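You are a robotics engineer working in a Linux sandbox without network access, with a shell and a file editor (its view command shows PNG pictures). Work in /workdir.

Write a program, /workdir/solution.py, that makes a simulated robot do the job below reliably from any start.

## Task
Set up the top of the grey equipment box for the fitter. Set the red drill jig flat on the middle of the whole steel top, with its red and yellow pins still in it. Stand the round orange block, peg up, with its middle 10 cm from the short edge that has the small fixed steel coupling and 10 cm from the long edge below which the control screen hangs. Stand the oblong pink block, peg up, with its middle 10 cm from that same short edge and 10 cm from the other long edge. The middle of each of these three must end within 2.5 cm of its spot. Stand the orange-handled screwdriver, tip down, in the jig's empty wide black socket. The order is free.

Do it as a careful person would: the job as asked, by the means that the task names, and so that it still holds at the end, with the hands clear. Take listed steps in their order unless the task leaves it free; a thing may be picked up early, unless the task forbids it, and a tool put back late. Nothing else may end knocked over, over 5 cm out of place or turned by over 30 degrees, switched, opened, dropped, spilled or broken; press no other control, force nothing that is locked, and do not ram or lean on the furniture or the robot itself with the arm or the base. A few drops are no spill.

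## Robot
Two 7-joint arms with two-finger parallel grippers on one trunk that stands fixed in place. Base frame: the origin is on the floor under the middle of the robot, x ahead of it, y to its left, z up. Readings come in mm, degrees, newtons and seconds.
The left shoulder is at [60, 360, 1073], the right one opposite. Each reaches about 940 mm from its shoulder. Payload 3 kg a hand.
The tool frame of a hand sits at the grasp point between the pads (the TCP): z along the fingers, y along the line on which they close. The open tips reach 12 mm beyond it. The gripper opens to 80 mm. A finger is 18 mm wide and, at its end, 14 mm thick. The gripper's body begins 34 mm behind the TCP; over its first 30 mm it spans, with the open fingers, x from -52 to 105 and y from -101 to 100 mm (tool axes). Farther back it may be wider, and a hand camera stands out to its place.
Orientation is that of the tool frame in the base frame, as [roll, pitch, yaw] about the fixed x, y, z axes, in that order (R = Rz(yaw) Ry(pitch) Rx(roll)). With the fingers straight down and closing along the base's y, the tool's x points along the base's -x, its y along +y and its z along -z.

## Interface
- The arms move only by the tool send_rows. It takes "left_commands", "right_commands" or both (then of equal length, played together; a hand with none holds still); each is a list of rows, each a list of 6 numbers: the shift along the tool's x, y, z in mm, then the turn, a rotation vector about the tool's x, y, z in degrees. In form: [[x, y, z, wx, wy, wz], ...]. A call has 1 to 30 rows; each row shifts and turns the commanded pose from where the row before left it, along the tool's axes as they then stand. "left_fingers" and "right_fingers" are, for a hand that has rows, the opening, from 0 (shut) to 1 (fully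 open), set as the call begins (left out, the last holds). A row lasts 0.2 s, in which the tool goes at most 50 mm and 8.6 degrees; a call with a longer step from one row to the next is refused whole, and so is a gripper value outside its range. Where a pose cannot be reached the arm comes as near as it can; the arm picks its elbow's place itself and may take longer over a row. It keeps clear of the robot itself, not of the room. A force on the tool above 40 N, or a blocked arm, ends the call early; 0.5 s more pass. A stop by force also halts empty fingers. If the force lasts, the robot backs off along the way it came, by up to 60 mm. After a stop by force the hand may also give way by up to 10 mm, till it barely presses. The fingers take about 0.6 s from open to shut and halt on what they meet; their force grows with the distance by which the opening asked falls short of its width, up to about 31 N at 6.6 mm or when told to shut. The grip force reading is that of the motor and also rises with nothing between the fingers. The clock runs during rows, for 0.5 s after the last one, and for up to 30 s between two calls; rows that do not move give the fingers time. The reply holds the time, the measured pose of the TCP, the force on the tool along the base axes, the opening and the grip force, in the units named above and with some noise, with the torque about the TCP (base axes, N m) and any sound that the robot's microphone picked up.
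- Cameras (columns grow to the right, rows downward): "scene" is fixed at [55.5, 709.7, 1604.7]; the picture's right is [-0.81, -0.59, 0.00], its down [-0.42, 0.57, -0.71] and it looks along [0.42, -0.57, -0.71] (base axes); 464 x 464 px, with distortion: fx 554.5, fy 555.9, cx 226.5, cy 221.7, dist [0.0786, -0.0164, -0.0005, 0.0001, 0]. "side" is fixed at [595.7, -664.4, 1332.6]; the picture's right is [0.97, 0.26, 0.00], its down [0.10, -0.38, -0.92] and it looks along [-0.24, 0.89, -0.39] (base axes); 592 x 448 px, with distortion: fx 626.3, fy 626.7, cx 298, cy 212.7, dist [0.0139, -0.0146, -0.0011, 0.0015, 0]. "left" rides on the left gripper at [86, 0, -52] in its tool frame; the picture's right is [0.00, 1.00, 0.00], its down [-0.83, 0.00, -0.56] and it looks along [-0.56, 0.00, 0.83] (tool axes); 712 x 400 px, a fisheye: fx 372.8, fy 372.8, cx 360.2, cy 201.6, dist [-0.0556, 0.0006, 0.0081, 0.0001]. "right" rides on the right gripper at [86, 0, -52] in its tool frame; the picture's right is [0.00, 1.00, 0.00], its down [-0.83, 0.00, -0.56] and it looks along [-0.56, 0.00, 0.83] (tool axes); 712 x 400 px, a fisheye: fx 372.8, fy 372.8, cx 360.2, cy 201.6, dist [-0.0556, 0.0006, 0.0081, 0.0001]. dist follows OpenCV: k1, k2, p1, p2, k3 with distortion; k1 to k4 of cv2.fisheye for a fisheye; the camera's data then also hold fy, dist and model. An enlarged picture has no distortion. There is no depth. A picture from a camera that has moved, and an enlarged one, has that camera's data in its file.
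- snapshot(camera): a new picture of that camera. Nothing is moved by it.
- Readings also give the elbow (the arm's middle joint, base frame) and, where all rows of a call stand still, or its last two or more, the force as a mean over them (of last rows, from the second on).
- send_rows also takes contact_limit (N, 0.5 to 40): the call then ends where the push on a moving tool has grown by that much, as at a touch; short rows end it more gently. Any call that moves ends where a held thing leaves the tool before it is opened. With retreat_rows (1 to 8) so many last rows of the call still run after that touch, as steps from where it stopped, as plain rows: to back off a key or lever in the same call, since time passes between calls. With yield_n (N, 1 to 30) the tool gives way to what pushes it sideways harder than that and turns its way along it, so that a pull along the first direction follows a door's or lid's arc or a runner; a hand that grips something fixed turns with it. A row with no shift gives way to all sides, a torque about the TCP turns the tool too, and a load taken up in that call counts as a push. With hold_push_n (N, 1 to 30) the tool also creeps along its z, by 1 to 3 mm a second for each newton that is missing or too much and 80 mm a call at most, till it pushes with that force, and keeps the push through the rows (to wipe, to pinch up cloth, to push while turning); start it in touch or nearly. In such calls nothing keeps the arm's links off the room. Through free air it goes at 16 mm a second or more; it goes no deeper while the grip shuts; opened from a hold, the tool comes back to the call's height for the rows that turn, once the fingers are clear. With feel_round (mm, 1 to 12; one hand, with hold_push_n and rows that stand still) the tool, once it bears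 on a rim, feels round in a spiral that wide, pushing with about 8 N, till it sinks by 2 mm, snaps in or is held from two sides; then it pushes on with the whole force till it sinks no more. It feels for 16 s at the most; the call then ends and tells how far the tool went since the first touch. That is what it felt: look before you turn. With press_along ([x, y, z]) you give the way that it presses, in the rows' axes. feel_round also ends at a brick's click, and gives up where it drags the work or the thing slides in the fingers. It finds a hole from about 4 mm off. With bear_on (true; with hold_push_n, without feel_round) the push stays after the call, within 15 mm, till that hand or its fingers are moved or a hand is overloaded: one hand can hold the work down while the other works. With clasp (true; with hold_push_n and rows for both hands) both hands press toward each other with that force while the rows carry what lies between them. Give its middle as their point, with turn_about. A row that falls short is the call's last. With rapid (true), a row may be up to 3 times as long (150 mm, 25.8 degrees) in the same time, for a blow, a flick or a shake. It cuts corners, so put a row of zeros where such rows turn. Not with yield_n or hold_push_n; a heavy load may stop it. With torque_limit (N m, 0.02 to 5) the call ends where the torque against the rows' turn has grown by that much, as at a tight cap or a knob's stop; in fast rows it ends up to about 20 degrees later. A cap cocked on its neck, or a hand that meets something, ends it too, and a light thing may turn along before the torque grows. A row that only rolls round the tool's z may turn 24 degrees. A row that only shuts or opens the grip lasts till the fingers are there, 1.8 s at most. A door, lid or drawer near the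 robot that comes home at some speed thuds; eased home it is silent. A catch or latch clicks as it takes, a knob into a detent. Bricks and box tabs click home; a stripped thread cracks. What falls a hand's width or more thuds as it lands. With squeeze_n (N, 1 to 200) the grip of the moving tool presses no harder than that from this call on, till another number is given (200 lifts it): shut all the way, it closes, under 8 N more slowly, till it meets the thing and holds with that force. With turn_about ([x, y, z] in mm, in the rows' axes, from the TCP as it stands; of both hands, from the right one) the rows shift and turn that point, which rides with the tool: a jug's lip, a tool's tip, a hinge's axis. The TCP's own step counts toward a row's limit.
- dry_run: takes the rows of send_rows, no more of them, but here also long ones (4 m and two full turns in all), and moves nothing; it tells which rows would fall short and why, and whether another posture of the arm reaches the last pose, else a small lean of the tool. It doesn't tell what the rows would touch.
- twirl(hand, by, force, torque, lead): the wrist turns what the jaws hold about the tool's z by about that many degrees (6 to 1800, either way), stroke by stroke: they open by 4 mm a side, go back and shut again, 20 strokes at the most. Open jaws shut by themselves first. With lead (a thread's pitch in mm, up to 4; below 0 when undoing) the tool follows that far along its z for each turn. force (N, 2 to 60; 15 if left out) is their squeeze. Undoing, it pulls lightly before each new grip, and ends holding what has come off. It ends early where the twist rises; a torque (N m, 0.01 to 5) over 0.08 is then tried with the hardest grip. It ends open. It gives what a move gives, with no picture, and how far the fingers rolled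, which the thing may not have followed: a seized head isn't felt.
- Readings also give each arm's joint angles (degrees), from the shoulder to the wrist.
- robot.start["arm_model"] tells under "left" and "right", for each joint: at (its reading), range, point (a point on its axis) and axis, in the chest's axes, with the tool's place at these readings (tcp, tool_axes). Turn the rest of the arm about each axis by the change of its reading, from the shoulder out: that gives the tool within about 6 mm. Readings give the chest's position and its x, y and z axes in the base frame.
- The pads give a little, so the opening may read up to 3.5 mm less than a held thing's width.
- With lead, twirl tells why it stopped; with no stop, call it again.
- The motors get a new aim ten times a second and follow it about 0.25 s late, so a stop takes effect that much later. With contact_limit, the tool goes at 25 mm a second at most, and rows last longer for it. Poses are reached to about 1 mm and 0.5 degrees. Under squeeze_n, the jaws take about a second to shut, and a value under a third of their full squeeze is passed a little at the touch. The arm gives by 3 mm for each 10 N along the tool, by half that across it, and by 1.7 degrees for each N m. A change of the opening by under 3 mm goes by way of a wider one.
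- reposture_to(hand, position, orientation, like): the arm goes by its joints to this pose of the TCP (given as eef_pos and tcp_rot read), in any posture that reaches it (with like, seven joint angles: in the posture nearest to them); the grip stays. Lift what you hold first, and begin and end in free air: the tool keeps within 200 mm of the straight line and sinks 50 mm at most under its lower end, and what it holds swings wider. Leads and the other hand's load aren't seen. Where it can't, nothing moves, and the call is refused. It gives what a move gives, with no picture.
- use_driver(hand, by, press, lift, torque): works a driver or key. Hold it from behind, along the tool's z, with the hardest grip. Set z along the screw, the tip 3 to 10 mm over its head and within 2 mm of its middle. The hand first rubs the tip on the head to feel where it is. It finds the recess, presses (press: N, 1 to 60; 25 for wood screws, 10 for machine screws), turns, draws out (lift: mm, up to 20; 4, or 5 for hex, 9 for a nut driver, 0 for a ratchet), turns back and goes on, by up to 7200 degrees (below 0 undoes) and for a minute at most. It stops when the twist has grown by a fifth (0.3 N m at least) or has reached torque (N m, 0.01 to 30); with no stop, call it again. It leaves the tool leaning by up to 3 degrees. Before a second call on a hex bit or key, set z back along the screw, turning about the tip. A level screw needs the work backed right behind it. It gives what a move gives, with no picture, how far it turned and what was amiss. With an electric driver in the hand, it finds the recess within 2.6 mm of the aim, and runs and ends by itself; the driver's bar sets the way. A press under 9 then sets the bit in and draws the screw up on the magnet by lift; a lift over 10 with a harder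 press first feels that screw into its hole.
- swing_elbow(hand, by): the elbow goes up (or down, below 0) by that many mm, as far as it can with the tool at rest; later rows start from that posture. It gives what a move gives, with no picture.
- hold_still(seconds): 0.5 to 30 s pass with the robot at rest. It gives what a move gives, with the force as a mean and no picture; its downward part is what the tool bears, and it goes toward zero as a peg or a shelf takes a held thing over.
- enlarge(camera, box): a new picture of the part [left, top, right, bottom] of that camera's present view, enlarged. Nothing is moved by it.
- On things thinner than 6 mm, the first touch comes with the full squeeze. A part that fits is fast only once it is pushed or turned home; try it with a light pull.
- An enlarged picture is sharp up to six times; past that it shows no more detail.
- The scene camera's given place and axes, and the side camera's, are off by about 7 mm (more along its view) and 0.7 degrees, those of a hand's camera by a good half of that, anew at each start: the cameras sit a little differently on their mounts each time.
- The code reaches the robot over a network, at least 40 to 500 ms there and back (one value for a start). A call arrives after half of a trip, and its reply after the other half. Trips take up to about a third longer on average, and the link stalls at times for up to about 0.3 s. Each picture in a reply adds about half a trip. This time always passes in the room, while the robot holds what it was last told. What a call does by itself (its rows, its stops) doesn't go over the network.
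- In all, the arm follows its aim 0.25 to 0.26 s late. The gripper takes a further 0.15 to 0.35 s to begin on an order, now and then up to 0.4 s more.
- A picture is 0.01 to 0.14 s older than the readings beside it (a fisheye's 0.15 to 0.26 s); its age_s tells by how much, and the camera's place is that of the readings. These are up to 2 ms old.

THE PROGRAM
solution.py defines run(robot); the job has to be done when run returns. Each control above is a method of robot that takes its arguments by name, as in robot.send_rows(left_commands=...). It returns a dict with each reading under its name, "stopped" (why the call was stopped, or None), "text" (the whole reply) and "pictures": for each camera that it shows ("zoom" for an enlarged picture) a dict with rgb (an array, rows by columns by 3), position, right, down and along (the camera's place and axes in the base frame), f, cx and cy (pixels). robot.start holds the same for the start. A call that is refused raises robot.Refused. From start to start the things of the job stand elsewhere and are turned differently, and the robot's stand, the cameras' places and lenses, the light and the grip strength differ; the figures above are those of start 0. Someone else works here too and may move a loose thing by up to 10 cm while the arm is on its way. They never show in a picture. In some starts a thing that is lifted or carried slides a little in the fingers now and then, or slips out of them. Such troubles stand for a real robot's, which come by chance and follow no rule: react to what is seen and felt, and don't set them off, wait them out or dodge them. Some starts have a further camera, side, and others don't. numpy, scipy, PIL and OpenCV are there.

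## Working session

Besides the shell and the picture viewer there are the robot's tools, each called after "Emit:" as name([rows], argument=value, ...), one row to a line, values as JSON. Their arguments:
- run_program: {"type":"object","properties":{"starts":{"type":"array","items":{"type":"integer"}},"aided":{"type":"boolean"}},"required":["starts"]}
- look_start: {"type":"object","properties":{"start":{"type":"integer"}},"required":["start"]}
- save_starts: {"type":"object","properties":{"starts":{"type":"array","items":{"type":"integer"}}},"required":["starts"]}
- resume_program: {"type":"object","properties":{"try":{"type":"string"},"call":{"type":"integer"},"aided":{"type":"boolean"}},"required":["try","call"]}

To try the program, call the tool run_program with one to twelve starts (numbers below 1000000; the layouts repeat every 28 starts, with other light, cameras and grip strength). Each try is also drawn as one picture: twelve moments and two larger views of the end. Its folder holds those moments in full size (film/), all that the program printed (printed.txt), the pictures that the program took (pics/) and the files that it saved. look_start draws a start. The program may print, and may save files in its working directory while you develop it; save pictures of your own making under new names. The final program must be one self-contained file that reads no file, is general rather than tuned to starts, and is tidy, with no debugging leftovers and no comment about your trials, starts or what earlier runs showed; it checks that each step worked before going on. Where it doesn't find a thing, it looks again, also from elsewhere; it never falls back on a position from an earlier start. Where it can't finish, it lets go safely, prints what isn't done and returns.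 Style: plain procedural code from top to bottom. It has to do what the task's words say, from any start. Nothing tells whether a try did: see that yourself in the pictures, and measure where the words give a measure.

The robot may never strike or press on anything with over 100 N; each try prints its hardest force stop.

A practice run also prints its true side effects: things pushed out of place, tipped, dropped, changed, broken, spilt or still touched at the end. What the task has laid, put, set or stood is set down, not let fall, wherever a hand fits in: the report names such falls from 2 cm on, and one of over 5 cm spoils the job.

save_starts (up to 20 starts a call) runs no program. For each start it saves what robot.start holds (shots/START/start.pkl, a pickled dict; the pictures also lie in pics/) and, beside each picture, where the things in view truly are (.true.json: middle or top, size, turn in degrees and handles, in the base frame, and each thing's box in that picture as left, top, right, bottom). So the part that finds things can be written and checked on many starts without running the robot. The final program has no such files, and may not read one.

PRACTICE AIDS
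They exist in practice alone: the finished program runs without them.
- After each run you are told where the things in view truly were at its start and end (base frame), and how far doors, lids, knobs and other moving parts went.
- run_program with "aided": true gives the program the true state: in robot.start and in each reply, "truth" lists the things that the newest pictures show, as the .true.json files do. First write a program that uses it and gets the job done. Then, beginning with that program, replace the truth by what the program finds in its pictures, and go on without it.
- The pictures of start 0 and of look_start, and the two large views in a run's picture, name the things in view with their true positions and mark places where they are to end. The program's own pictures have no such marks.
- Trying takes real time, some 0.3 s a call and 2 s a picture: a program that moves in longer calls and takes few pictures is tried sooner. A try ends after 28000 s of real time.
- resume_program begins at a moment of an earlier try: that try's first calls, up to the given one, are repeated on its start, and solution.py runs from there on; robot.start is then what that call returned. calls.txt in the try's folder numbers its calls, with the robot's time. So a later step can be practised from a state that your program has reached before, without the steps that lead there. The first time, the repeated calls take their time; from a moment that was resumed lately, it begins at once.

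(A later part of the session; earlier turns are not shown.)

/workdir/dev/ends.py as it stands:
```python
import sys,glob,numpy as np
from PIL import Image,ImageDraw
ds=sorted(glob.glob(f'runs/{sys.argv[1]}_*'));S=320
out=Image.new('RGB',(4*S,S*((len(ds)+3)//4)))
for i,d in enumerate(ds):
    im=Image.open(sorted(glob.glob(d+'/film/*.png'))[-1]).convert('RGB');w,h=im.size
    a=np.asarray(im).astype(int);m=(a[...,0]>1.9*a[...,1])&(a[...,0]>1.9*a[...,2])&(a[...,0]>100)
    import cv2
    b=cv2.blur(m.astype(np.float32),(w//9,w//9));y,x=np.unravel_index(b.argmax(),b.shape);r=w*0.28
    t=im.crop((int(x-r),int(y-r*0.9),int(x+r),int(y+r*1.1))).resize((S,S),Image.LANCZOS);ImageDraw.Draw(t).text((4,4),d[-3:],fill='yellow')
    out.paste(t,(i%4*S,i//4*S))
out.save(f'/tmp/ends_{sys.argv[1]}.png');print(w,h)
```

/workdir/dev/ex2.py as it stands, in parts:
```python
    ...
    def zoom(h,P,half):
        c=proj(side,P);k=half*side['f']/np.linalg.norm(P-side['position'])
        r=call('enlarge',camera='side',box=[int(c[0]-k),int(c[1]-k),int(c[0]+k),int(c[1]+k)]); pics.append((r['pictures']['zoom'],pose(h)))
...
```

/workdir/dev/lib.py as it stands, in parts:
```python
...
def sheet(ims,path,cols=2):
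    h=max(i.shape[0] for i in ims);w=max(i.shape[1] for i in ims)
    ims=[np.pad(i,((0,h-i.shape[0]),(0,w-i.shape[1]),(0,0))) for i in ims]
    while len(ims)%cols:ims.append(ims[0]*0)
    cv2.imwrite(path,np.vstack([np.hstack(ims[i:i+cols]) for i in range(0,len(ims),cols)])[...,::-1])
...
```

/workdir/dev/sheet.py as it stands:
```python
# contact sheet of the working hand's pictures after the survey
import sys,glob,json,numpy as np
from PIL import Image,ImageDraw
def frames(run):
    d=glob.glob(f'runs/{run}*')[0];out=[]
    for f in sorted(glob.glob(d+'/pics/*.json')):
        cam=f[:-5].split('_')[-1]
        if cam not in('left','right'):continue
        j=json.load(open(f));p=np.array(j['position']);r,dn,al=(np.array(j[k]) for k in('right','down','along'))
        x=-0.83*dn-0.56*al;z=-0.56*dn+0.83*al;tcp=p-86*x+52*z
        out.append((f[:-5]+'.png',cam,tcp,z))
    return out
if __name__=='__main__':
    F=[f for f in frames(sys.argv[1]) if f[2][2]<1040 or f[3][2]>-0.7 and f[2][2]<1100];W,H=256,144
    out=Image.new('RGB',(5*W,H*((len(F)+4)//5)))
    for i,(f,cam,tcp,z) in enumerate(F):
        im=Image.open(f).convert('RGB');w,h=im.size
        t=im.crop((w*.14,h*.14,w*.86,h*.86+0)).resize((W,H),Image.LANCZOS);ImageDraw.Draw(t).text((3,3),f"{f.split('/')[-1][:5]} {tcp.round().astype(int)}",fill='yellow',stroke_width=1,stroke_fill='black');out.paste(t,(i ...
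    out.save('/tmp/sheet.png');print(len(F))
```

Emit:
run_program(starts=[280,298,300,303,293,295,287,305,284,297], aided=false)

```text
start 280: the program ran to its end; ended at 455 s after 224 calls; force stops 0; side effects: none; picture: runs/024_start280/film.png
truly, at the start (base frame, mm): drill jig middle [369.0, 110.0, 887.0], turned 180.0 degrees; equipment box top top [479.0, 210.0, 866.0], turned -180.0 degrees; round locating nest middle [653.0, -110.0, 907.0], turned 180.0 degrees; oblong locating nest middle [314.0, -115.0, 907.0], turned -179.0 degrees; torque driver middle [629.0, 160.0, 879.0], turned 180.0 degrees; jig's bush socket top [369.0, 45.0, 867.0], turned 180.0 degrees; coupling dust cap middle [483.0, 465.0, 909.0], turned -180.0 degrees; sealed kit pack middle [488.0, -105.0, 906.0], turned -179.0 degrees; sealed kit pack middle [490.0, -105.0, 879.0], turned -180.0 degrees; yellow locating pin middle [369.0, 110.0, 911.0], turned 180.0 degrees; red locating pin middle [369.0, 175.0, 919.0], turned 180.0 degrees
truly, at the end (base frame, mm): drill jig middle [478.0, 159.0, 887.0], turned 179.0 degrees; equipment box top top [479.0, 210.0, 866.0], turned -180.0 degrees; round locating nest middle [602.0, 400.0, 907.0], turned -179.0 degrees; oblong locating nest middle [353.0, 400.0, 907.0], turned 120.0 degrees; torque driver middle [482.0, 94.0, 951.0], turned 118.0 degrees; jig's bush socket top [477.0, 94.0, 867.0], turned 179.0 degrees; coupling dust cap middle [483.0, 465.0, 909.0], turned -180.0 degrees
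truly, parts that move: pendant power switch turns from 0 (shut) to 90 (open) degrees: 90 at the start, 90 to 90 on the way, 90 at the end; pendant stop button slides from 0 (shut) to 5 (open) mm: 0 at the start, 0 to 0 on the way, 0 at the end; equipment box door turns from 0 (shut) to 110 (open) degrees: 0 at the start, 0 to 0 on the way, 0 at the end; emergency stop button slides from 0 (shut) to 6 (open) mm: 0 at the start, 0 to 0 on the way, 0 at the end; antenna turns from 0 (shut) to 180 (open) degrees: 0 at the start, 0 to 0 on the way, 0 at the end
Done: all four things are in their places.

start 298: the program ran to its end; ended at 427 s after 186 calls; force stops 0; side effects: none; picture: runs/024_start298/film.png
truly, at the start (base frame, mm): drill jig middle [799.0, 140.0, 887.0], turned 0.0 degrees; equipment box top top [689.0, 40.0, 866.0], turned 0.0 degrees; round locating nest middle [515.0, 360.0, 907.0], turned 0.0 degrees; oblong locating nest middle [854.0, 365.0, 907.0], turned 1.0 degrees; torque driver middle [539.0, 90.0, 879.0], turned 0.0 degrees; jig's bush socket top [799.0, 205.0, 867.0], turned 0.0 degrees; coupling dust cap middle [685.0, -215.0, 909.0], turned 0.0 degrees; sealed kit pack middle [680.0, 355.0, 906.0], turned 1.0 degrees; sealed kit pack middle [678.0, 355.0, 879.0], turned 0.0 degrees; pendant stop button middle [446.0, -30.0, 803.0], slid to 0.0 (shut 0.0, open 5.0); red locating pin middle [799.0, 75.0, 919.0], turned 0.0 degrees
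truly, at the end (base frame, mm): drill jig middle [690.0, 91.0, 887.0], turned 0.0 degrees; equipment box top top [689.0, 40.0, 866.0], turned 0.0 degrees; round locating nest middle [563.0, -152.0, 907.0], turned 0.0 degrees; oblong locating nest middle [814.0, -154.0, 907.0], turned -28.0 degrees; torque driver middle [693.0, 159.0, 951.0], turned 0.0 degrees; jig's bush socket top [690.0, 156.0, 867.0], turned 0.0 degrees
truly, parts that move: pendant stop button slides from 0 (shut) to 5 (open) mm: 0 at the start, 0 to 0 on the way, 0 at the end; pendant power switch turns from 0 (shut) to 90 (open) degrees: 90 at the start, 90 to 90 on the way, 90 at the end; antenna turns from 0 (shut) to 180 (open) degrees: 0 at the start, 0 to 0 on the way, 0 at the end; emergency stop button slides from 0 (shut) to 6 (open) mm: 0 at the start, 0 to 0 on the way, 0 at the end; equipment box isolator turns from 0 (shut) to 90 (open) degrees: 90 at the start, 90 to 90 on the way, 90 at the end; equipment box door turns from 0 (shut) to 110 (open) degrees: 0 at the start, 0 to 0 on the way, 0 at the end
Done: all four things are in their places.

start 300: the program ran to its end; ended at 354 s after 211 calls; force stops 0; side effects: none; picture: runs/024_start300/film.png
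truly, at the start (base frame, mm): drill jig middle [821.0, 140.0, 887.0], turned 0.0 degrees; equipment box top top [711.0, 40.0, 866.0], turned 0.0 degrees; round locating nest middle [537.0, 360.0, 907.0], turned 0.0 degrees; oblong locating nest middle [876.0, 365.0, 907.0], turned 1.0 degrees; torque driver middle [561.0, 90.0, 879.0], turned 0.0 degrees; jig's bush socket top [821.0, 205.0, 867.0], turned 0.0 degrees; coupling dust cap middle [707.0, -215.0, 909.0], turned 0.0 degrees; pendant stop button middle [468.0, -30.0, 803.0], slid to 0.0 (shut 0.0, open 5.0); sealed kit pack middle [702.0, 355.0, 906.0], turned 1.0 degrees; red locating pin middle [821.0, 75.0, 919.0], turned 0.0 degrees; sealed kit pack middle [700.0, 355.0, 879.0], turned 0.0 degrees; pendant power switch middle [468.0, 150.0, 795.0], turned to 90.0 degrees (shut 0.0, open 90.0)
truly, at the end (base frame, mm): drill jig middle [711.0, 94.0, 887.0], turned -4.0 degrees; equipment box top top [711.0, 40.0, 866.0], turned 0.0 degrees; round locating nest middle [586.0, -151.0, 907.0], turned -3.0 degrees; oblong locating nest middle [835.0, -151.0, 907.0], turned -59.0 degrees; torque driver middle [713.0, 158.0, 951.0], turned -60.0 degrees; jig's bush socket top [715.0, 159.0, 867.0], turned -4.0 degrees
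truly, parts that move: pendant stop button slides from 0 (shut) to 5 (open) mm: 0 at the start, 0 to 0 on the way, 0 at the end; pendant power switch turns from 0 (shut) to 90 (open) degrees: 90 at the start, 90 to 90 on the way, 90 at the end; antenna turns from 0 (shut) to 180 (open) degrees: 0 at the start, 0 to 0 on the way, 0 at the end; emergency stop button slides from 0 (shut) to 6 (open) mm: 0 at the start, 0 to 0 on the way, 0 at the end; equipment box isolator turns from 0 (shut) to 90 (open) degrees: 90 at the start, 90 to 90 on the way, 90 at the end; equipment box door turns from 0 (shut) to 110 (open) degrees: 0 at the start, 0 to 0 on the way, 0 at the end
Done: all four things are in their places.

start 303: the program ran to its end; ended at 490 s after 305 calls; force stops 0; side effects: none; picture: runs/024_start303/film.png
truly, at the start (base frame, mm): drill jig middle [862.0, 140.0, 887.0], turned 0.0 degrees; equipment box top top [752.0, 40.0, 866.0], turned 0.0 degrees; round locating nest middle [578.0, 360.0, 907.0], turned 0.0 degrees; oblong locating nest middle [917.0, 365.0, 907.0], turned 1.0 degrees; torque driver middle [602.0, 90.0, 879.0], turned 0.0 degrees; jig's bush socket top [862.0, 205.0, 867.0], turned 0.0 degrees; coupling dust cap middle [748.0, -215.0, 909.0], turned 0.0 degrees; sealed kit pack middle [743.0, 355.0, 906.0], turned 1.0 degrees; pendant stop button middle [509.0, -30.0, 803.0], slid to 0.0 (shut 0.0, open 5.0); sealed kit pack middle [741.0, 355.0, 879.0], turned 0.0 degrees; pendant power switch middle [509.0, 150.0, 795.0], turned to 90.0 degrees (shut 0.0, open 90.0); red locating pin middle [862.0, 75.0, 919.0], turned 0.0 degrees
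truly, at the end (base frame, mm): drill jig middle [752.0, 92.0, 887.0], turned -1.0 degrees; equipment box top top [752.0, 40.0, 866.0], turned 0.0 degrees; round locating nest middle [627.0, -151.0, 907.0], turned 0.0 degrees; oblong locating nest middle [881.0, -149.0, 907.0], turned 0.0 degrees; torque driver middle [754.0, 158.0, 951.0], turned 0.0 degrees; jig's bush socket top [753.0, 157.0, 867.0], turned -1.0 degrees
truly, parts that move: pendant stop button slides from 0 (shut) to 5 (open) mm: 0 at the start, 0 to 0 on the way, 0 at the end; pendant power switch turns from 0 (shut) to 90 (open) degrees: 90 at the start, 90 to 90 on the way, 90 at the end; antenna turns from 0 (shut) to 180 (open) degrees: 0 at the start, 0 to 0 on the way, 0 at the end; emergency stop button slides from 0 (shut) to 6 (open) mm: 0 at the start, 0 to 0 on the way, 0 at the end; equipment box door turns from 0 (shut) to 110 (open) degrees: 0 at the start, 0 to 0 on the way, 0 at the end
Done: all four things are in their places.

start 293: the program ran to its end; ended at 372 s after 192 calls; force stops 0; side effects: none; picture: runs/024_start293/film.png
truly, at the start (base frame, mm): drill jig middle [664.0, 186.0, 887.0], turned 0.0 degrees; equipment box top top [554.0, 86.0, 866.0], turned 0.0 degrees; round locating nest middle [380.0, 406.0, 907.0], turned 0.0 degrees; oblong locating nest middle [719.0, 411.0, 907.0], turned 1.0 degrees; torque driver middle [404.0, 136.0, 879.0], turned 0.0 degrees; jig's bush socket top [664.0, 251.0, 867.0], turned 0.0 degrees; coupling dust cap middle [550.0, -169.0, 909.0], turned 0.0 degrees; sealed kit pack middle [545.0, 401.0, 906.0], turned 1.0 degrees; sealed kit pack middle [543.0, 401.0, 879.0], turned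 0.0 degrees; red locating pin middle [664.0, 121.0, 919.0], turned 0.0 degrees; yellow locating pin middle [664.0, 186.0, 911.0], turned 0.0 degrees; emergency stop button middle [687.0, -231.0, 749.0], slid to 0.0 (shut 0.0, open 6.0)
truly, at the end (base frame, mm): drill jig middle [555.0, 136.0, 887.0], turned 0.0 degrees; equipment box top top [554.0, 86.0, 866.0], turned 0.0 degrees; round locating nest middle [429.0, -107.0, 907.0], turned 0.0 degrees; oblong locating nest middle [682.0, -107.0, 907.0], turned 1.0 degrees; torque driver middle [554.0, 200.0, 951.0], turned -1.0 degrees; jig's bush socket top [555.0, 201.0, 867.0], turned 0.0 degrees; sealed kit pack middle [545.0, 401.0, 906.0], turned 1.0 degrees; coupling dust cap middle [550.0, -169.0, 909.0], turned 0.0 degrees; sealed kit pack middle [543.0, 401.0, 879.0], turned 0.0 degrees
truly, parts that move: emergency stop button slides from 0 (shut) to 6 (open) mm: 0 at the start, 0 to 0 on the way, 0 at the end; equipment box isolator turns from 0 (shut) to 90 (open) degrees: 90 at the start, 90 to 90 on the way, 90 at the end; pendant power switch turns from 0 (shut) to 90 (open) degrees: 90 at the start, 90 to 90 on the way, 90 at the end; pendant stop button slides from 0 (shut) to 5 (open) mm: 0 at the start, 0 to 0 on the way, 0 at the end; antenna turns from 0 (shut) to 180 (open) degrees: 0 at the start, 0 to 0 on the way, 0 at the end; blue reset button slides from 0 (shut) to 3 (open) mm: -0 at the start, -0 to -0 on the way, -0 at the end; equipment box door turns from 0 (shut) to 110 (open) degrees: 0 at the start, 0 to 0 on the way, 0 at the end
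Done: all four things are in their places.

start 295: the program ran to its end; ended at 449 s after 263 calls; force stops 0; side effects: none; picture: runs/024_start295/film.png
truly, at the start (base frame, mm): drill jig middle [664.0, 220.0, 887.0], turned 0.0 degrees; equipment box top top [554.0, 120.0, 866.0], turned 0.0 degrees; round locating nest middle [380.0, 440.0, 907.0], turned 0.0 degrees; oblong locating nest middle [719.0, 445.0, 907.0], turned 1.0 degrees; torque driver middle [404.0, 170.0, 879.0], turned 0.0 degrees; jig's bush socket top [664.0, 285.0, 867.0], turned 0.0 degrees; coupling dust cap middle [550.0, -135.0, 909.0], turned 0.0 degrees; sealed kit pack middle [545.0, 435.0, 906.0], turned 1.0 degrees; red locating pin middle [664.0, 155.0, 919.0], turned 0.0 degrees; sealed kit pack middle [543.0, 435.0, 879.0], turned 0.0 degrees; yellow locating pin middle [664.0, 220.0, 911.0], turned 0.0 degrees; pendant power switch middle [311.0, 230.0, 795.0], turned to 90.0 degrees (shut 0.0, open 90.0); pendant stop button middle [311.0, 50.0, 803.0], slid to 0.0 (shut 0.0, open 5.0)
truly, at the end (base frame, mm): drill jig middle [556.0, 169.0, 887.0], turned -1.0 degrees; equipment box top top [554.0, 120.0, 866.0], turned 0.0 degrees; round locating nest middle [430.0, -74.0, 907.0], turned 0.0 degrees; oblong locating nest middle [678.0, -76.0, 907.0], turned 1.0 degrees; torque driver middle [555.0, 232.0, 951.0], turned 80.0 degrees; jig's bush socket top [556.0, 234.0, 867.0], turned -1.0 degrees; sealed kit pack middle [545.0, 435.0, 906.0], turned 1.0 degrees; sealed kit pack middle [543.0, 435.0, 879.0], turned 0.0 degrees
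truly, parts that move: pendant power switch turns from 0 (shut) to 90 (open) degrees: 90 at the start, 90 to 90 on the way, 90 at the end; pendant stop button slides from 0 (shut) to 5 (open) mm: 0 at the start, 0 to 0 on the way, 0 at the end; equipment box isolator turns from 0 (shut) to 90 (open) degrees: 90 at the start, 90 to 90 on the way, 90 at the end; emergency stop button slides from 0 (shut) to 6 (open) mm: 0 at the start, 0 to 0 on the way, -0 at the end; antenna turns from 0 (shut) to 180 (open) degrees: 0 at the start, 0 to 0 on the way, 0 at the end; blue reset button slides from 0 (shut) to 3 (open) mm: -0 at the start, -0 to -0 on the way, -0 at the end; equipment box door turns from 0 (shut) to 110 (open) degrees: 0 at the start, 0 to 0 on the way, 0 at the end
Done: all four things are in their places.

start 287: the program ran to its end; ended at 363 s after 175 calls; force stops 0; side effects: none; picture: runs/024_start287/film.png
truly, at the start (base frame, mm): drill jig middle [599.0, 140.0, 887.0], turned 0.0 degrees; equipment box top top [489.0, 40.0, 866.0], turned 0.0 degrees; round locating nest middle [315.0, 360.0, 907.0], turned 0.0 degrees; oblong locating nest middle [654.0, 365.0, 907.0], turned 1.0 degrees; torque driver middle [339.0, 90.0, 879.0], turned 0.0 degrees; jig's bush socket top [599.0, 205.0, 867.0], turned 0.0 degrees; coupling dust cap middle [485.0, -215.0, 909.0], turned 0.0 degrees; sealed kit pack middle [480.0, 355.0, 906.0], turned 1.0 degrees; sealed kit pack middle [478.0, 355.0, 879.0], turned 0.0 degrees; red locating pin middle [599.0, 75.0, 919.0], turned 0.0 degrees; yellow locating pin middle [599.0, 140.0, 911.0], turned 0.0 degrees; emergency stop button middle [622.0, -277.0, 749.0], slid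 to 0.0 (shut 0.0, open 6.0)
truly, at the end (base frame, mm): drill jig middle [488.0, 90.0, 887.0], turned 0.0 degrees; equipment box top top [489.0, 40.0, 866.0], turned 0.0 degrees; round locating nest middle [362.0, -155.0, 907.0], turned 3.0 degrees; oblong locating nest middle [613.0, -155.0, 907.0], turned 1.0 degrees; torque driver middle [488.0, 157.0, 951.0], turned 80.0 degrees; jig's bush socket top [488.0, 155.0, 867.0], turned 0.0 degrees; coupling dust cap middle [485.0, -215.0, 909.0], turned 0.0 degrees; sealed kit pack middle [480.0, 355.0, 906.0], turned 1.0 degrees; sealed kit pack middle [478.0, 355.0, 879.0], turned 0.0 degrees
truly, parts that move: emergency stop button slides from 0 (shut) to 6 (open) mm: 0 at the start, 0 to 0 on the way, 0 at the end; pendant power switch turns from 0 (shut) to 90 (open) degrees: 90 at the start, 90 to 90 on the way, 90 at the end; pendant stop button slides from 0 (shut) to 5 (open) mm: 0 at the start, 0 to 0 on the way, 0 at the end; equipment box isolator turns from 0 (shut) to 90 (open) degrees: 90 at the start, 90 to 90 on the way, 90 at the end; equipment box door turns from 0 (shut) to 110 (open) degrees: 0 at the start, 0 to 0 on the way, 0 at the end; antenna turns from 0 (shut) to 180 (open) degrees: 0 at the start, 0 to 0 on the way, 0 at the end
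Done: all four things are in their places.

start 305: the program ran to its end; ended at 312 s after 171 calls; force stops 0; side effects: none; picture: runs/024_start305/film.png
truly, at the start (base frame, mm): drill jig middle [617.0, 140.0, 887.0], turned 0.0 degrees; equipment box top top [507.0, 40.0, 866.0], turned 0.0 degrees; round locating nest middle [333.0, 360.0, 907.0], turned 0.0 degrees; oblong locating nest middle [672.0, 365.0, 907.0], turned 1.0 degrees; torque driver middle [357.0, 90.0, 879.0], turned 0.0 degrees; jig's bush socket top [617.0, 205.0, 867.0], turned 0.0 degrees; coupling dust cap middle [503.0, -215.0, 909.0], turned 0.0 degrees; red locating pin middle [617.0, 75.0, 919.0], turned 0.0 degrees; sealed kit pack middle [498.0, 355.0, 906.0], turned 1.0 degrees; sealed kit pack middle [496.0, 355.0, 879.0], turned 0.0 degrees; yellow locating pin middle [617.0, 140.0, 911.0], turned 0.0 degrees; pendant stop button middle [264.0, -30.0, 803.0], slid to 0.0 (shut 0.0, open 5.0)
truly, at the end (base frame, mm): drill jig middle [506.0, 90.0, 887.0], turned 0.0 degrees; equipment box top top [507.0, 40.0, 866.0], turned 0.0 degrees; round locating nest middle [383.0, -154.0, 907.0], turned 0.0 degrees; oblong locating nest middle [634.0, -156.0, 907.0], turned 2.0 degrees; torque driver middle [505.0, 156.0, 951.0], turned -40.0 degrees; jig's bush socket top [506.0, 155.0, 867.0], turned 0.0 degrees; coupling dust cap middle [503.0, -215.0, 909.0], turned 0.0 degrees; sealed kit pack middle [498.0, 355.0, 906.0], turned 1.0 degrees; sealed kit pack middle [496.0, 355.0, 879.0], turned 0.0 degrees
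truly, parts that move: pendant stop button slides from 0 (shut) to 5 (open) mm: 0 at the start, 0 to 0 on the way, 0 at the end; pendant power switch turns from 0 (shut) to 90 (open) degrees: 90 at the start, 90 to 90 on the way, 90 at the end; antenna turns from 0 (shut) to 180 (open) degrees: 0 at the start, 0 to 0 on the way, 0 at the end; emergency stop button slides from 0 (shut) to 6 (open) mm: 0 at the start, 0 to 0 on the way, 0 at the end; blue reset button slides from 0 (shut) to 3 (open) mm: -0 at the start, -0 to -0 on the way, -0 at the end
Done: all four things are in their places.

start 284: the program ran to its end; ended at 298 s after 174 calls; force stops 0; side effects: none; picture: runs/024_start284/film.png
truly, at the start (base frame, mm): drill jig middle [664.0, 394.0, 887.0], turned 0.0 degrees; equipment box top top [554.0, 294.0, 866.0], turned 0.0 degrees; round locating nest middle [380.0, 614.0, 907.0], turned 0.0 degrees; oblong locating nest middle [719.0, 619.0, 907.0], turned 1.0 degrees; torque driver middle [404.0, 344.0, 879.0], turned 0.0 degrees; jig's bush socket top [664.0, 459.0, 867.0], turned 0.0 degrees; coupling dust cap middle [550.0, 39.0, 909.0], turned 0.0 degrees; sealed kit pack middle [545.0, 609.0, 906.0], turned 1.0 degrees; sealed kit pack middle [543.0, 609.0, 879.0], turned 0.0 degrees; yellow locating pin middle [664.0, 394.0, 911.0], turned 0.0 degrees; red locating pin middle [664.0, 329.0, 919.0], turned 0.0 degrees; pendant stop button middle [311.0, 224.0, 803.0], slid to 0.0 (shut 0.0, open 5.0); pendant power switch middle [311.0, 404.0, 795.0], turned to 90.0 degrees (shut 0.0, open 90.0)
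truly, at the end (base frame, mm): drill jig middle [556.0, 342.0, 887.0], turned 0.0 degrees; equipment box top top [554.0, 294.0, 866.0], turned 0.0 degrees; round locating nest middle [428.0, 98.0, 907.0], turned 3.0 degrees; oblong locating nest middle [680.0, 99.0, 907.0], turned 2.0 degrees; torque driver middle [551.0, 413.0, 951.0], turned 1.0 degrees; jig's bush socket top [555.0, 407.0, 867.0], turned 0.0 degrees; sealed kit pack middle [545.0, 609.0, 906.0], turned 1.0 degrees; sealed kit pack middle [543.0, 609.0, 879.0], turned 0.0 degrees
truly, parts that move: pendant stop button slides from 0 (shut) to 5 (open) mm: 0 at the start, 0 to 0 on the way, 0 at the end; pendant power switch turns from 0 (shut) to 90 (open) degrees: 90 at the start, 90 to 90 on the way, 90 at the end; emergency stop button slides from 0 (shut) to 6 (open) mm: 0 at the start, 0 to 0 on the way, 0 at the end; antenna turns from 0 (shut) to 180 (open) degrees: 0 at the start, 0 to 0 on the way, 0 at the end; blue reset button slides from 0 (shut) to 3 (open) mm: -0 at the start, -0 to -0 on the way, -0 at the end; equipment box isolator turns from 0 (shut) to 90 (open) degrees: 90 at the start, 90 to 90 on the way, 90 at the end; equipment box door turns from 0 (shut) to 110 (open) degrees: 0 at the start, 0 to 0 on the way, 0 at the end
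Done: all four things are in their places.

start 297: the program ran to its end; ended at 465 s after 248 calls; force stops 0; side effects: none; picture: runs/024_start297/film.png
truly, at the start (base frame, mm): drill jig middle [714.0, -17.0, 887.0], turned 0.0 degrees; equipment box top top [604.0, -117.0, 866.0], turned 0.0 degrees; round locating nest middle [430.0, 203.0, 907.0], turned 0.0 degrees; oblong locating nest middle [769.0, 208.0, 907.0], turned 1.0 degrees; torque driver middle [454.0, -67.0, 879.0], turned 0.0 degrees; jig's bush socket top [714.0, 48.0, 867.0], turned 0.0 degrees; coupling dust cap middle [600.0, -372.0, 909.0], turned 0.0 degrees; sealed kit pack middle [595.0, 198.0, 906.0], turned 1.0 degrees; sealed kit pack middle [593.0, 198.0, 879.0], turned 0.0 degrees; red locating pin middle [714.0, -82.0, 919.0], turned 0.0 degrees; yellow locating pin middle [714.0, -17.0, 911.0], turned 0.0 degrees; pendant stop button middle [361.0, -187.0, 803.0], slid to 0.0 (shut 0.0, open 5.0)
truly, at the end (base frame, mm): drill jig middle [603.0, -64.0, 887.0], turned 0.0 degrees; equipment box top top [604.0, -117.0, 866.0], turned 0.0 degrees; round locating nest middle [479.0, -308.0, 907.0], turned -1.0 degrees; oblong locating nest middle [728.0, -307.0, 907.0], turned 2.0 degrees; torque driver middle [602.0, 2.0, 951.0], turned 0.0 degrees; jig's bush socket top [603.0, 1.0, 867.0], turned 0.0 degrees; coupling dust cap middle [600.0, -372.0, 909.0], turned 0.0 degrees; sealed kit pack middle [595.0, 198.0, 906.0], turned 1.0 degrees
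truly, parts that move: pendant stop button slides from 0 (shut) to 5 (open) mm: 0 at the start, 0 to 0 on the way, 0 at the end; pendant power switch turns from 0 (shut) to 90 (open) degrees: 90 at the start, 90 to 90 on the way, 90 at the end; equipment box isolator turns from 0 (shut) to 90 (open) degrees: 90 at the start, 90 to 90 on the way, 90 at the end; equipment box door turns from 0 (shut) to 110 (open) degrees: 0 at the start, 0 to 0 on the way, 0 at the end; antenna turns from 0 (shut) to 180 (open) degrees: 0 at the start, 0 to 0 on the way, 0 at the end
Done: all four things are in their places.
```

```bash
cd /workdir && cat > /tmp/m.py <<'EOF'
import numpy as np,sys
sys.path.insert(0,'/workdir/dev')
from sheet import frames
R={280:((479,210),(478,159),(602,400),(353,400)),298:((689,40),(690,91),(563,-152),(814,-154)),
300:((711,40),(711,94),(586,-151),(835,-151)),303:((752,40),(752,92),(627,-151),(881,-149)),
293:((554,86),(555,136),(429,-107),(682,-107)),295:((554,120),(556,169),(430,-74),(678,-76)),
287:((489,40),(488,90),(362,-155),(613,-155)),305:((507,40),(506,90),(383,-154),(634,-156)),
284:((554,294),(556,342),(428,98),(680,99)),297:((604,-117),(603,-64),(479,-308),(728,-307))}
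for s,(t,j,r,o) in R.items():
    k=-1 if s==280 else 1
    g=np.array(t)+k*np.array([(0,50),(-125,-194),(125,-194)])
    F=[f for f in frames(f'024_start{s}') if f[2][2]<1060 or f[3][2]>-0.7 and f[2][2]<1100]
    F=F[next(i for i,f in enumerate(F) if f[2][2]<1000):]
    print(s,np.linalg.norm(g-[j,r,o],axis=1).max().round(1),' '.join(f"{c[0]}{'G' if p[2]<935 else 'U' if z[2]>-.7 else ''}{k*(p[0]-t[0]):.0f},{k*(p[1]-t[1])-50:.0f}" for f,c,p,z in F))
EOF
python /tmp/m.py; python dev/ends.py 024; cmp solution.py /tmp/clean_v3.py && cmp solution.py runs/024_start280/solution.py && echo same
```

```text
280 4.5 l-176,272 lG-177,270 l-127,-238 r111,51 rG111,48 r106,43 r102,42 rG104,43 r-0,1 r167,274 rG166,275 r128,-239 l-153,-22 l-152,-22 l-114,-135 l-116,-118 lG-115,-119 lU-114,-111 lU5,70
298 2.2 l-171,268 lG-172,268 l-124,-244 l113,49 lG112,49 l3,1 l167,275 lG167,274 l47,-166 r46,-167 rG46,-163 r124,-243 l-147,-25 lG-148,-25 lU-148,-17 lU1,72
300 4.0 l-175,268 lG-175,270 l-126,-243 l109,50 lG109,50 l-1,6 l164,275 lG164,275 l-15,-166 r-14,-169 rG-13,-166 r124,-241 l-152,-26 lG-151,-25 l-151,-23 l-141,-28 lG-141,-30 lU-140,-26 lU2,71
303 6.4 l-174,270 lG-174,271 l-173,207 l-173,207 lG-172,207 l-125,-239 l109,53 lG109,53 l-1,6 l165,277 lG165,276 l-55,-145 r-49,-146 rG-47,-146 r-0,-177 r-16,-175 rG-18,-177 r116,-241 l-151,-24 lG-151,-23 lU-152,-14 lU-3,65 l-150,-25 r-148,-28 l-152,-23 lG-148,-23 lU-150,-20 lU2,72
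293 3.2 l-173,269 lG-173,269 l-123,-244 l166,272 lG165,274 l127,-244 r-146,-24 rG-147,-22 r-147,146 l111,47 lG111,47 l1,-2 l-145,178 lG-147,175 lU-146,199 lU2,67
295 2.2 l-174,271 lG-174,270 l-125,-244 l112,50 lG114,51 l2,-1 l166,275 lG168,276 l126,-244 r-147,-22 rG-151,-26 rU-159,-23 rU-4,67 rU-4,67 rU1,67 rU2,68
287 2.2 r-176,272 r-172,238 rG-172,238 r-126,-245 l108,48 lG108,49 l-3,-2 l166,275 lG165,274 l124,-244 r-149,-24 rG-148,-25 rU-157,-24 rU-5,67
305 2.8 r-174,271 rG-174,268 r-124,-245 l109,49 lG110,50 l-1,-1 l165,276 lG164,275 l126,-245 l-150,-25 lG-152,-22 lU-149,-20 lU3,68
284 2.8 l-177,268 l-180,210 l-179,213 lG-179,211 l-127,-246 l109,48 lG109,48 l2,-2 l164,273 lG164,275 l124,-247 l-149,-25 lG-150,-25 lU-151,-24 lU-0,63
297 4.1 r-175,270 rG-174,270 r-125,-242 l108,54 lG109,53 l-0,5 l163,279 lG165,279 l144,58 r143,57 r150,121 rG151,123 r123,-240 l-151,-22 lG-151,-21 lU-151,-16 lU-2,77 lU-3,78 lU2,78
640 400
same
```

View /tmp/ends_024.png

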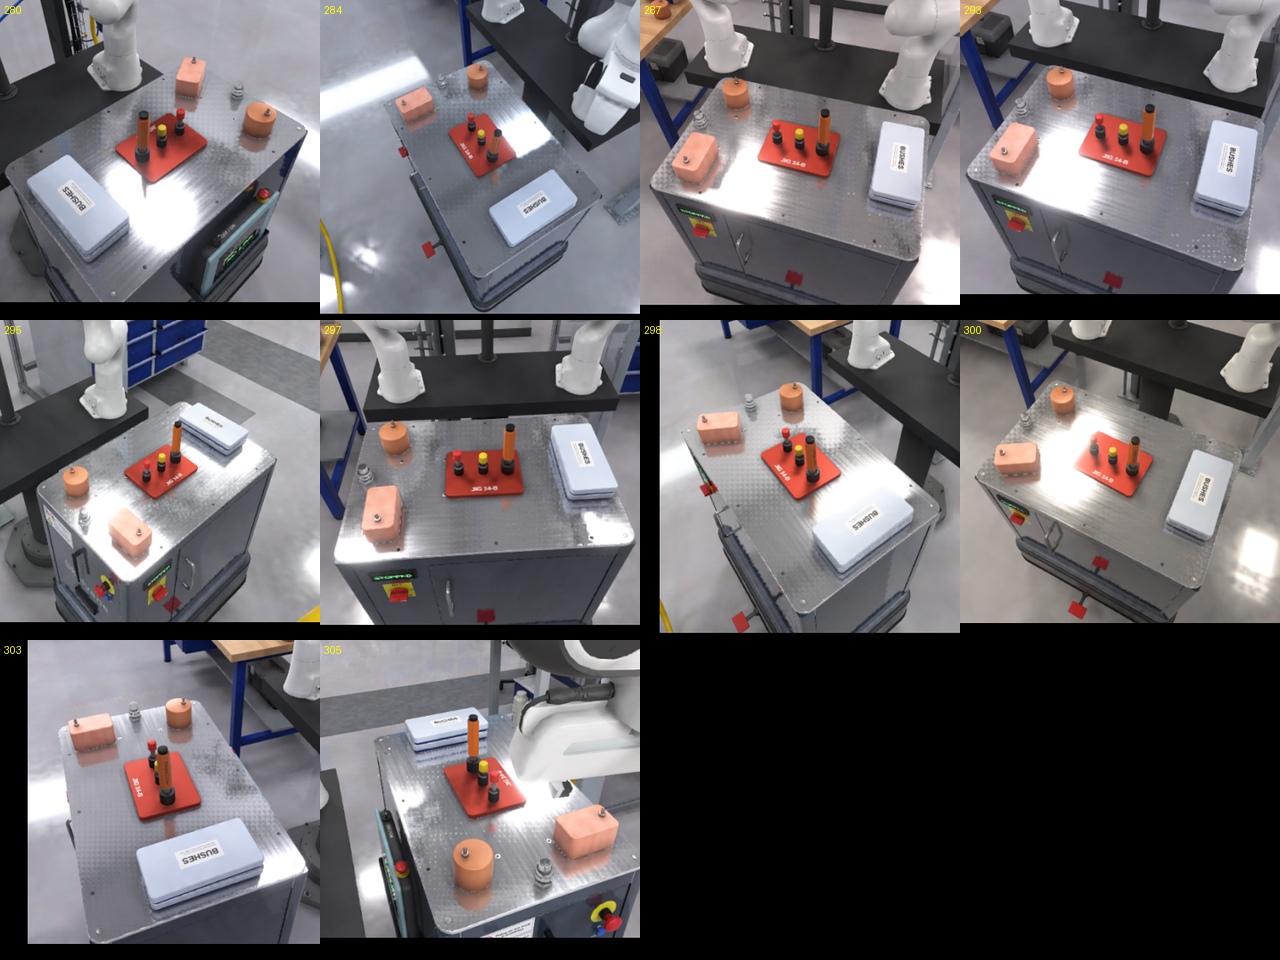

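```bash
cd /workdir && python - <<'EOF'
import sys,glob;sys.path.insert(0,'dev')
from sheet import *
def seq(s):
    F=[f for f in frames(f'024_start{s}') if f[2][2]<1060 or f[3][2]>-0.7 and f[2][2]<1100]
    return F[next(i for i,f in enumerate(F) if f[2][2]<1000):]
tiles=[]
for s,idx in((280,(4,5)),(300,(13,14)),(303,(2,14,19,20,21,22))):
    F=seq(s)
    for i in idx:f,c,t,z=F[i];tiles.append((f,f"{s} {f.split('/')[-1][:5]} {t.round().astype(int)}"))
n=int(seq(303)[21][0].split('/')[-1][:3])
for f in sorted(glob.glob('runs/024_start303/pics/*zoom.png')):
    if n-2<=int(f.split('/')[-1][:3])<=n+4:tiles.append((f,'303 '+f.split('/')[-1]))
W,H=320,180;out=Image.new('RGB',(4*W,H*((len(tiles)+3)//4)))
for i,(f,l) in enumerate(tiles):
    im=Image.open(f).convert('RGB');im.thumbnail((W,H));ImageDraw.Draw(im).text((3,3),l,fill='yellow',stroke_width=1,stroke_fill='black');out.paste(im,(i%4*W,i//4*H))
out.save('/tmp/sheet.png')
EOF
awk '$2>345 && $2<432 && $4!="snapshot" && $4!="enlarge"{printf "%s:%s:%s ",$1,$2,substr($4,1,1)}' runs/024_start303/calls.txt
```

```text
186:347.5:r 187:349.8:r 188:351.0:s 189:352.1:h 192:353.5:s 193:354.3:s 194:355.1:s 195:358.6:s 196:359.4:s 197:360.2:s 198:361.0:s 199:364.3:s 200:365.8:s 201:366.9:h 209:374.1:s 210:375.3:h 218:381.9:s 219:383.0:h 227:392.7:s 228:393.9:s 229:397.2:s 230:398.4:s 231:399.8:s 232:401.1:s 233:402.2:h 236:408.4:s 237:411.2:r 238:414.3:r 239:415.5:s 240:416.6:h 243:423.4:s 244:426.2:r 245:429.3:r 246:430.7:s 247:431.8:h 
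```

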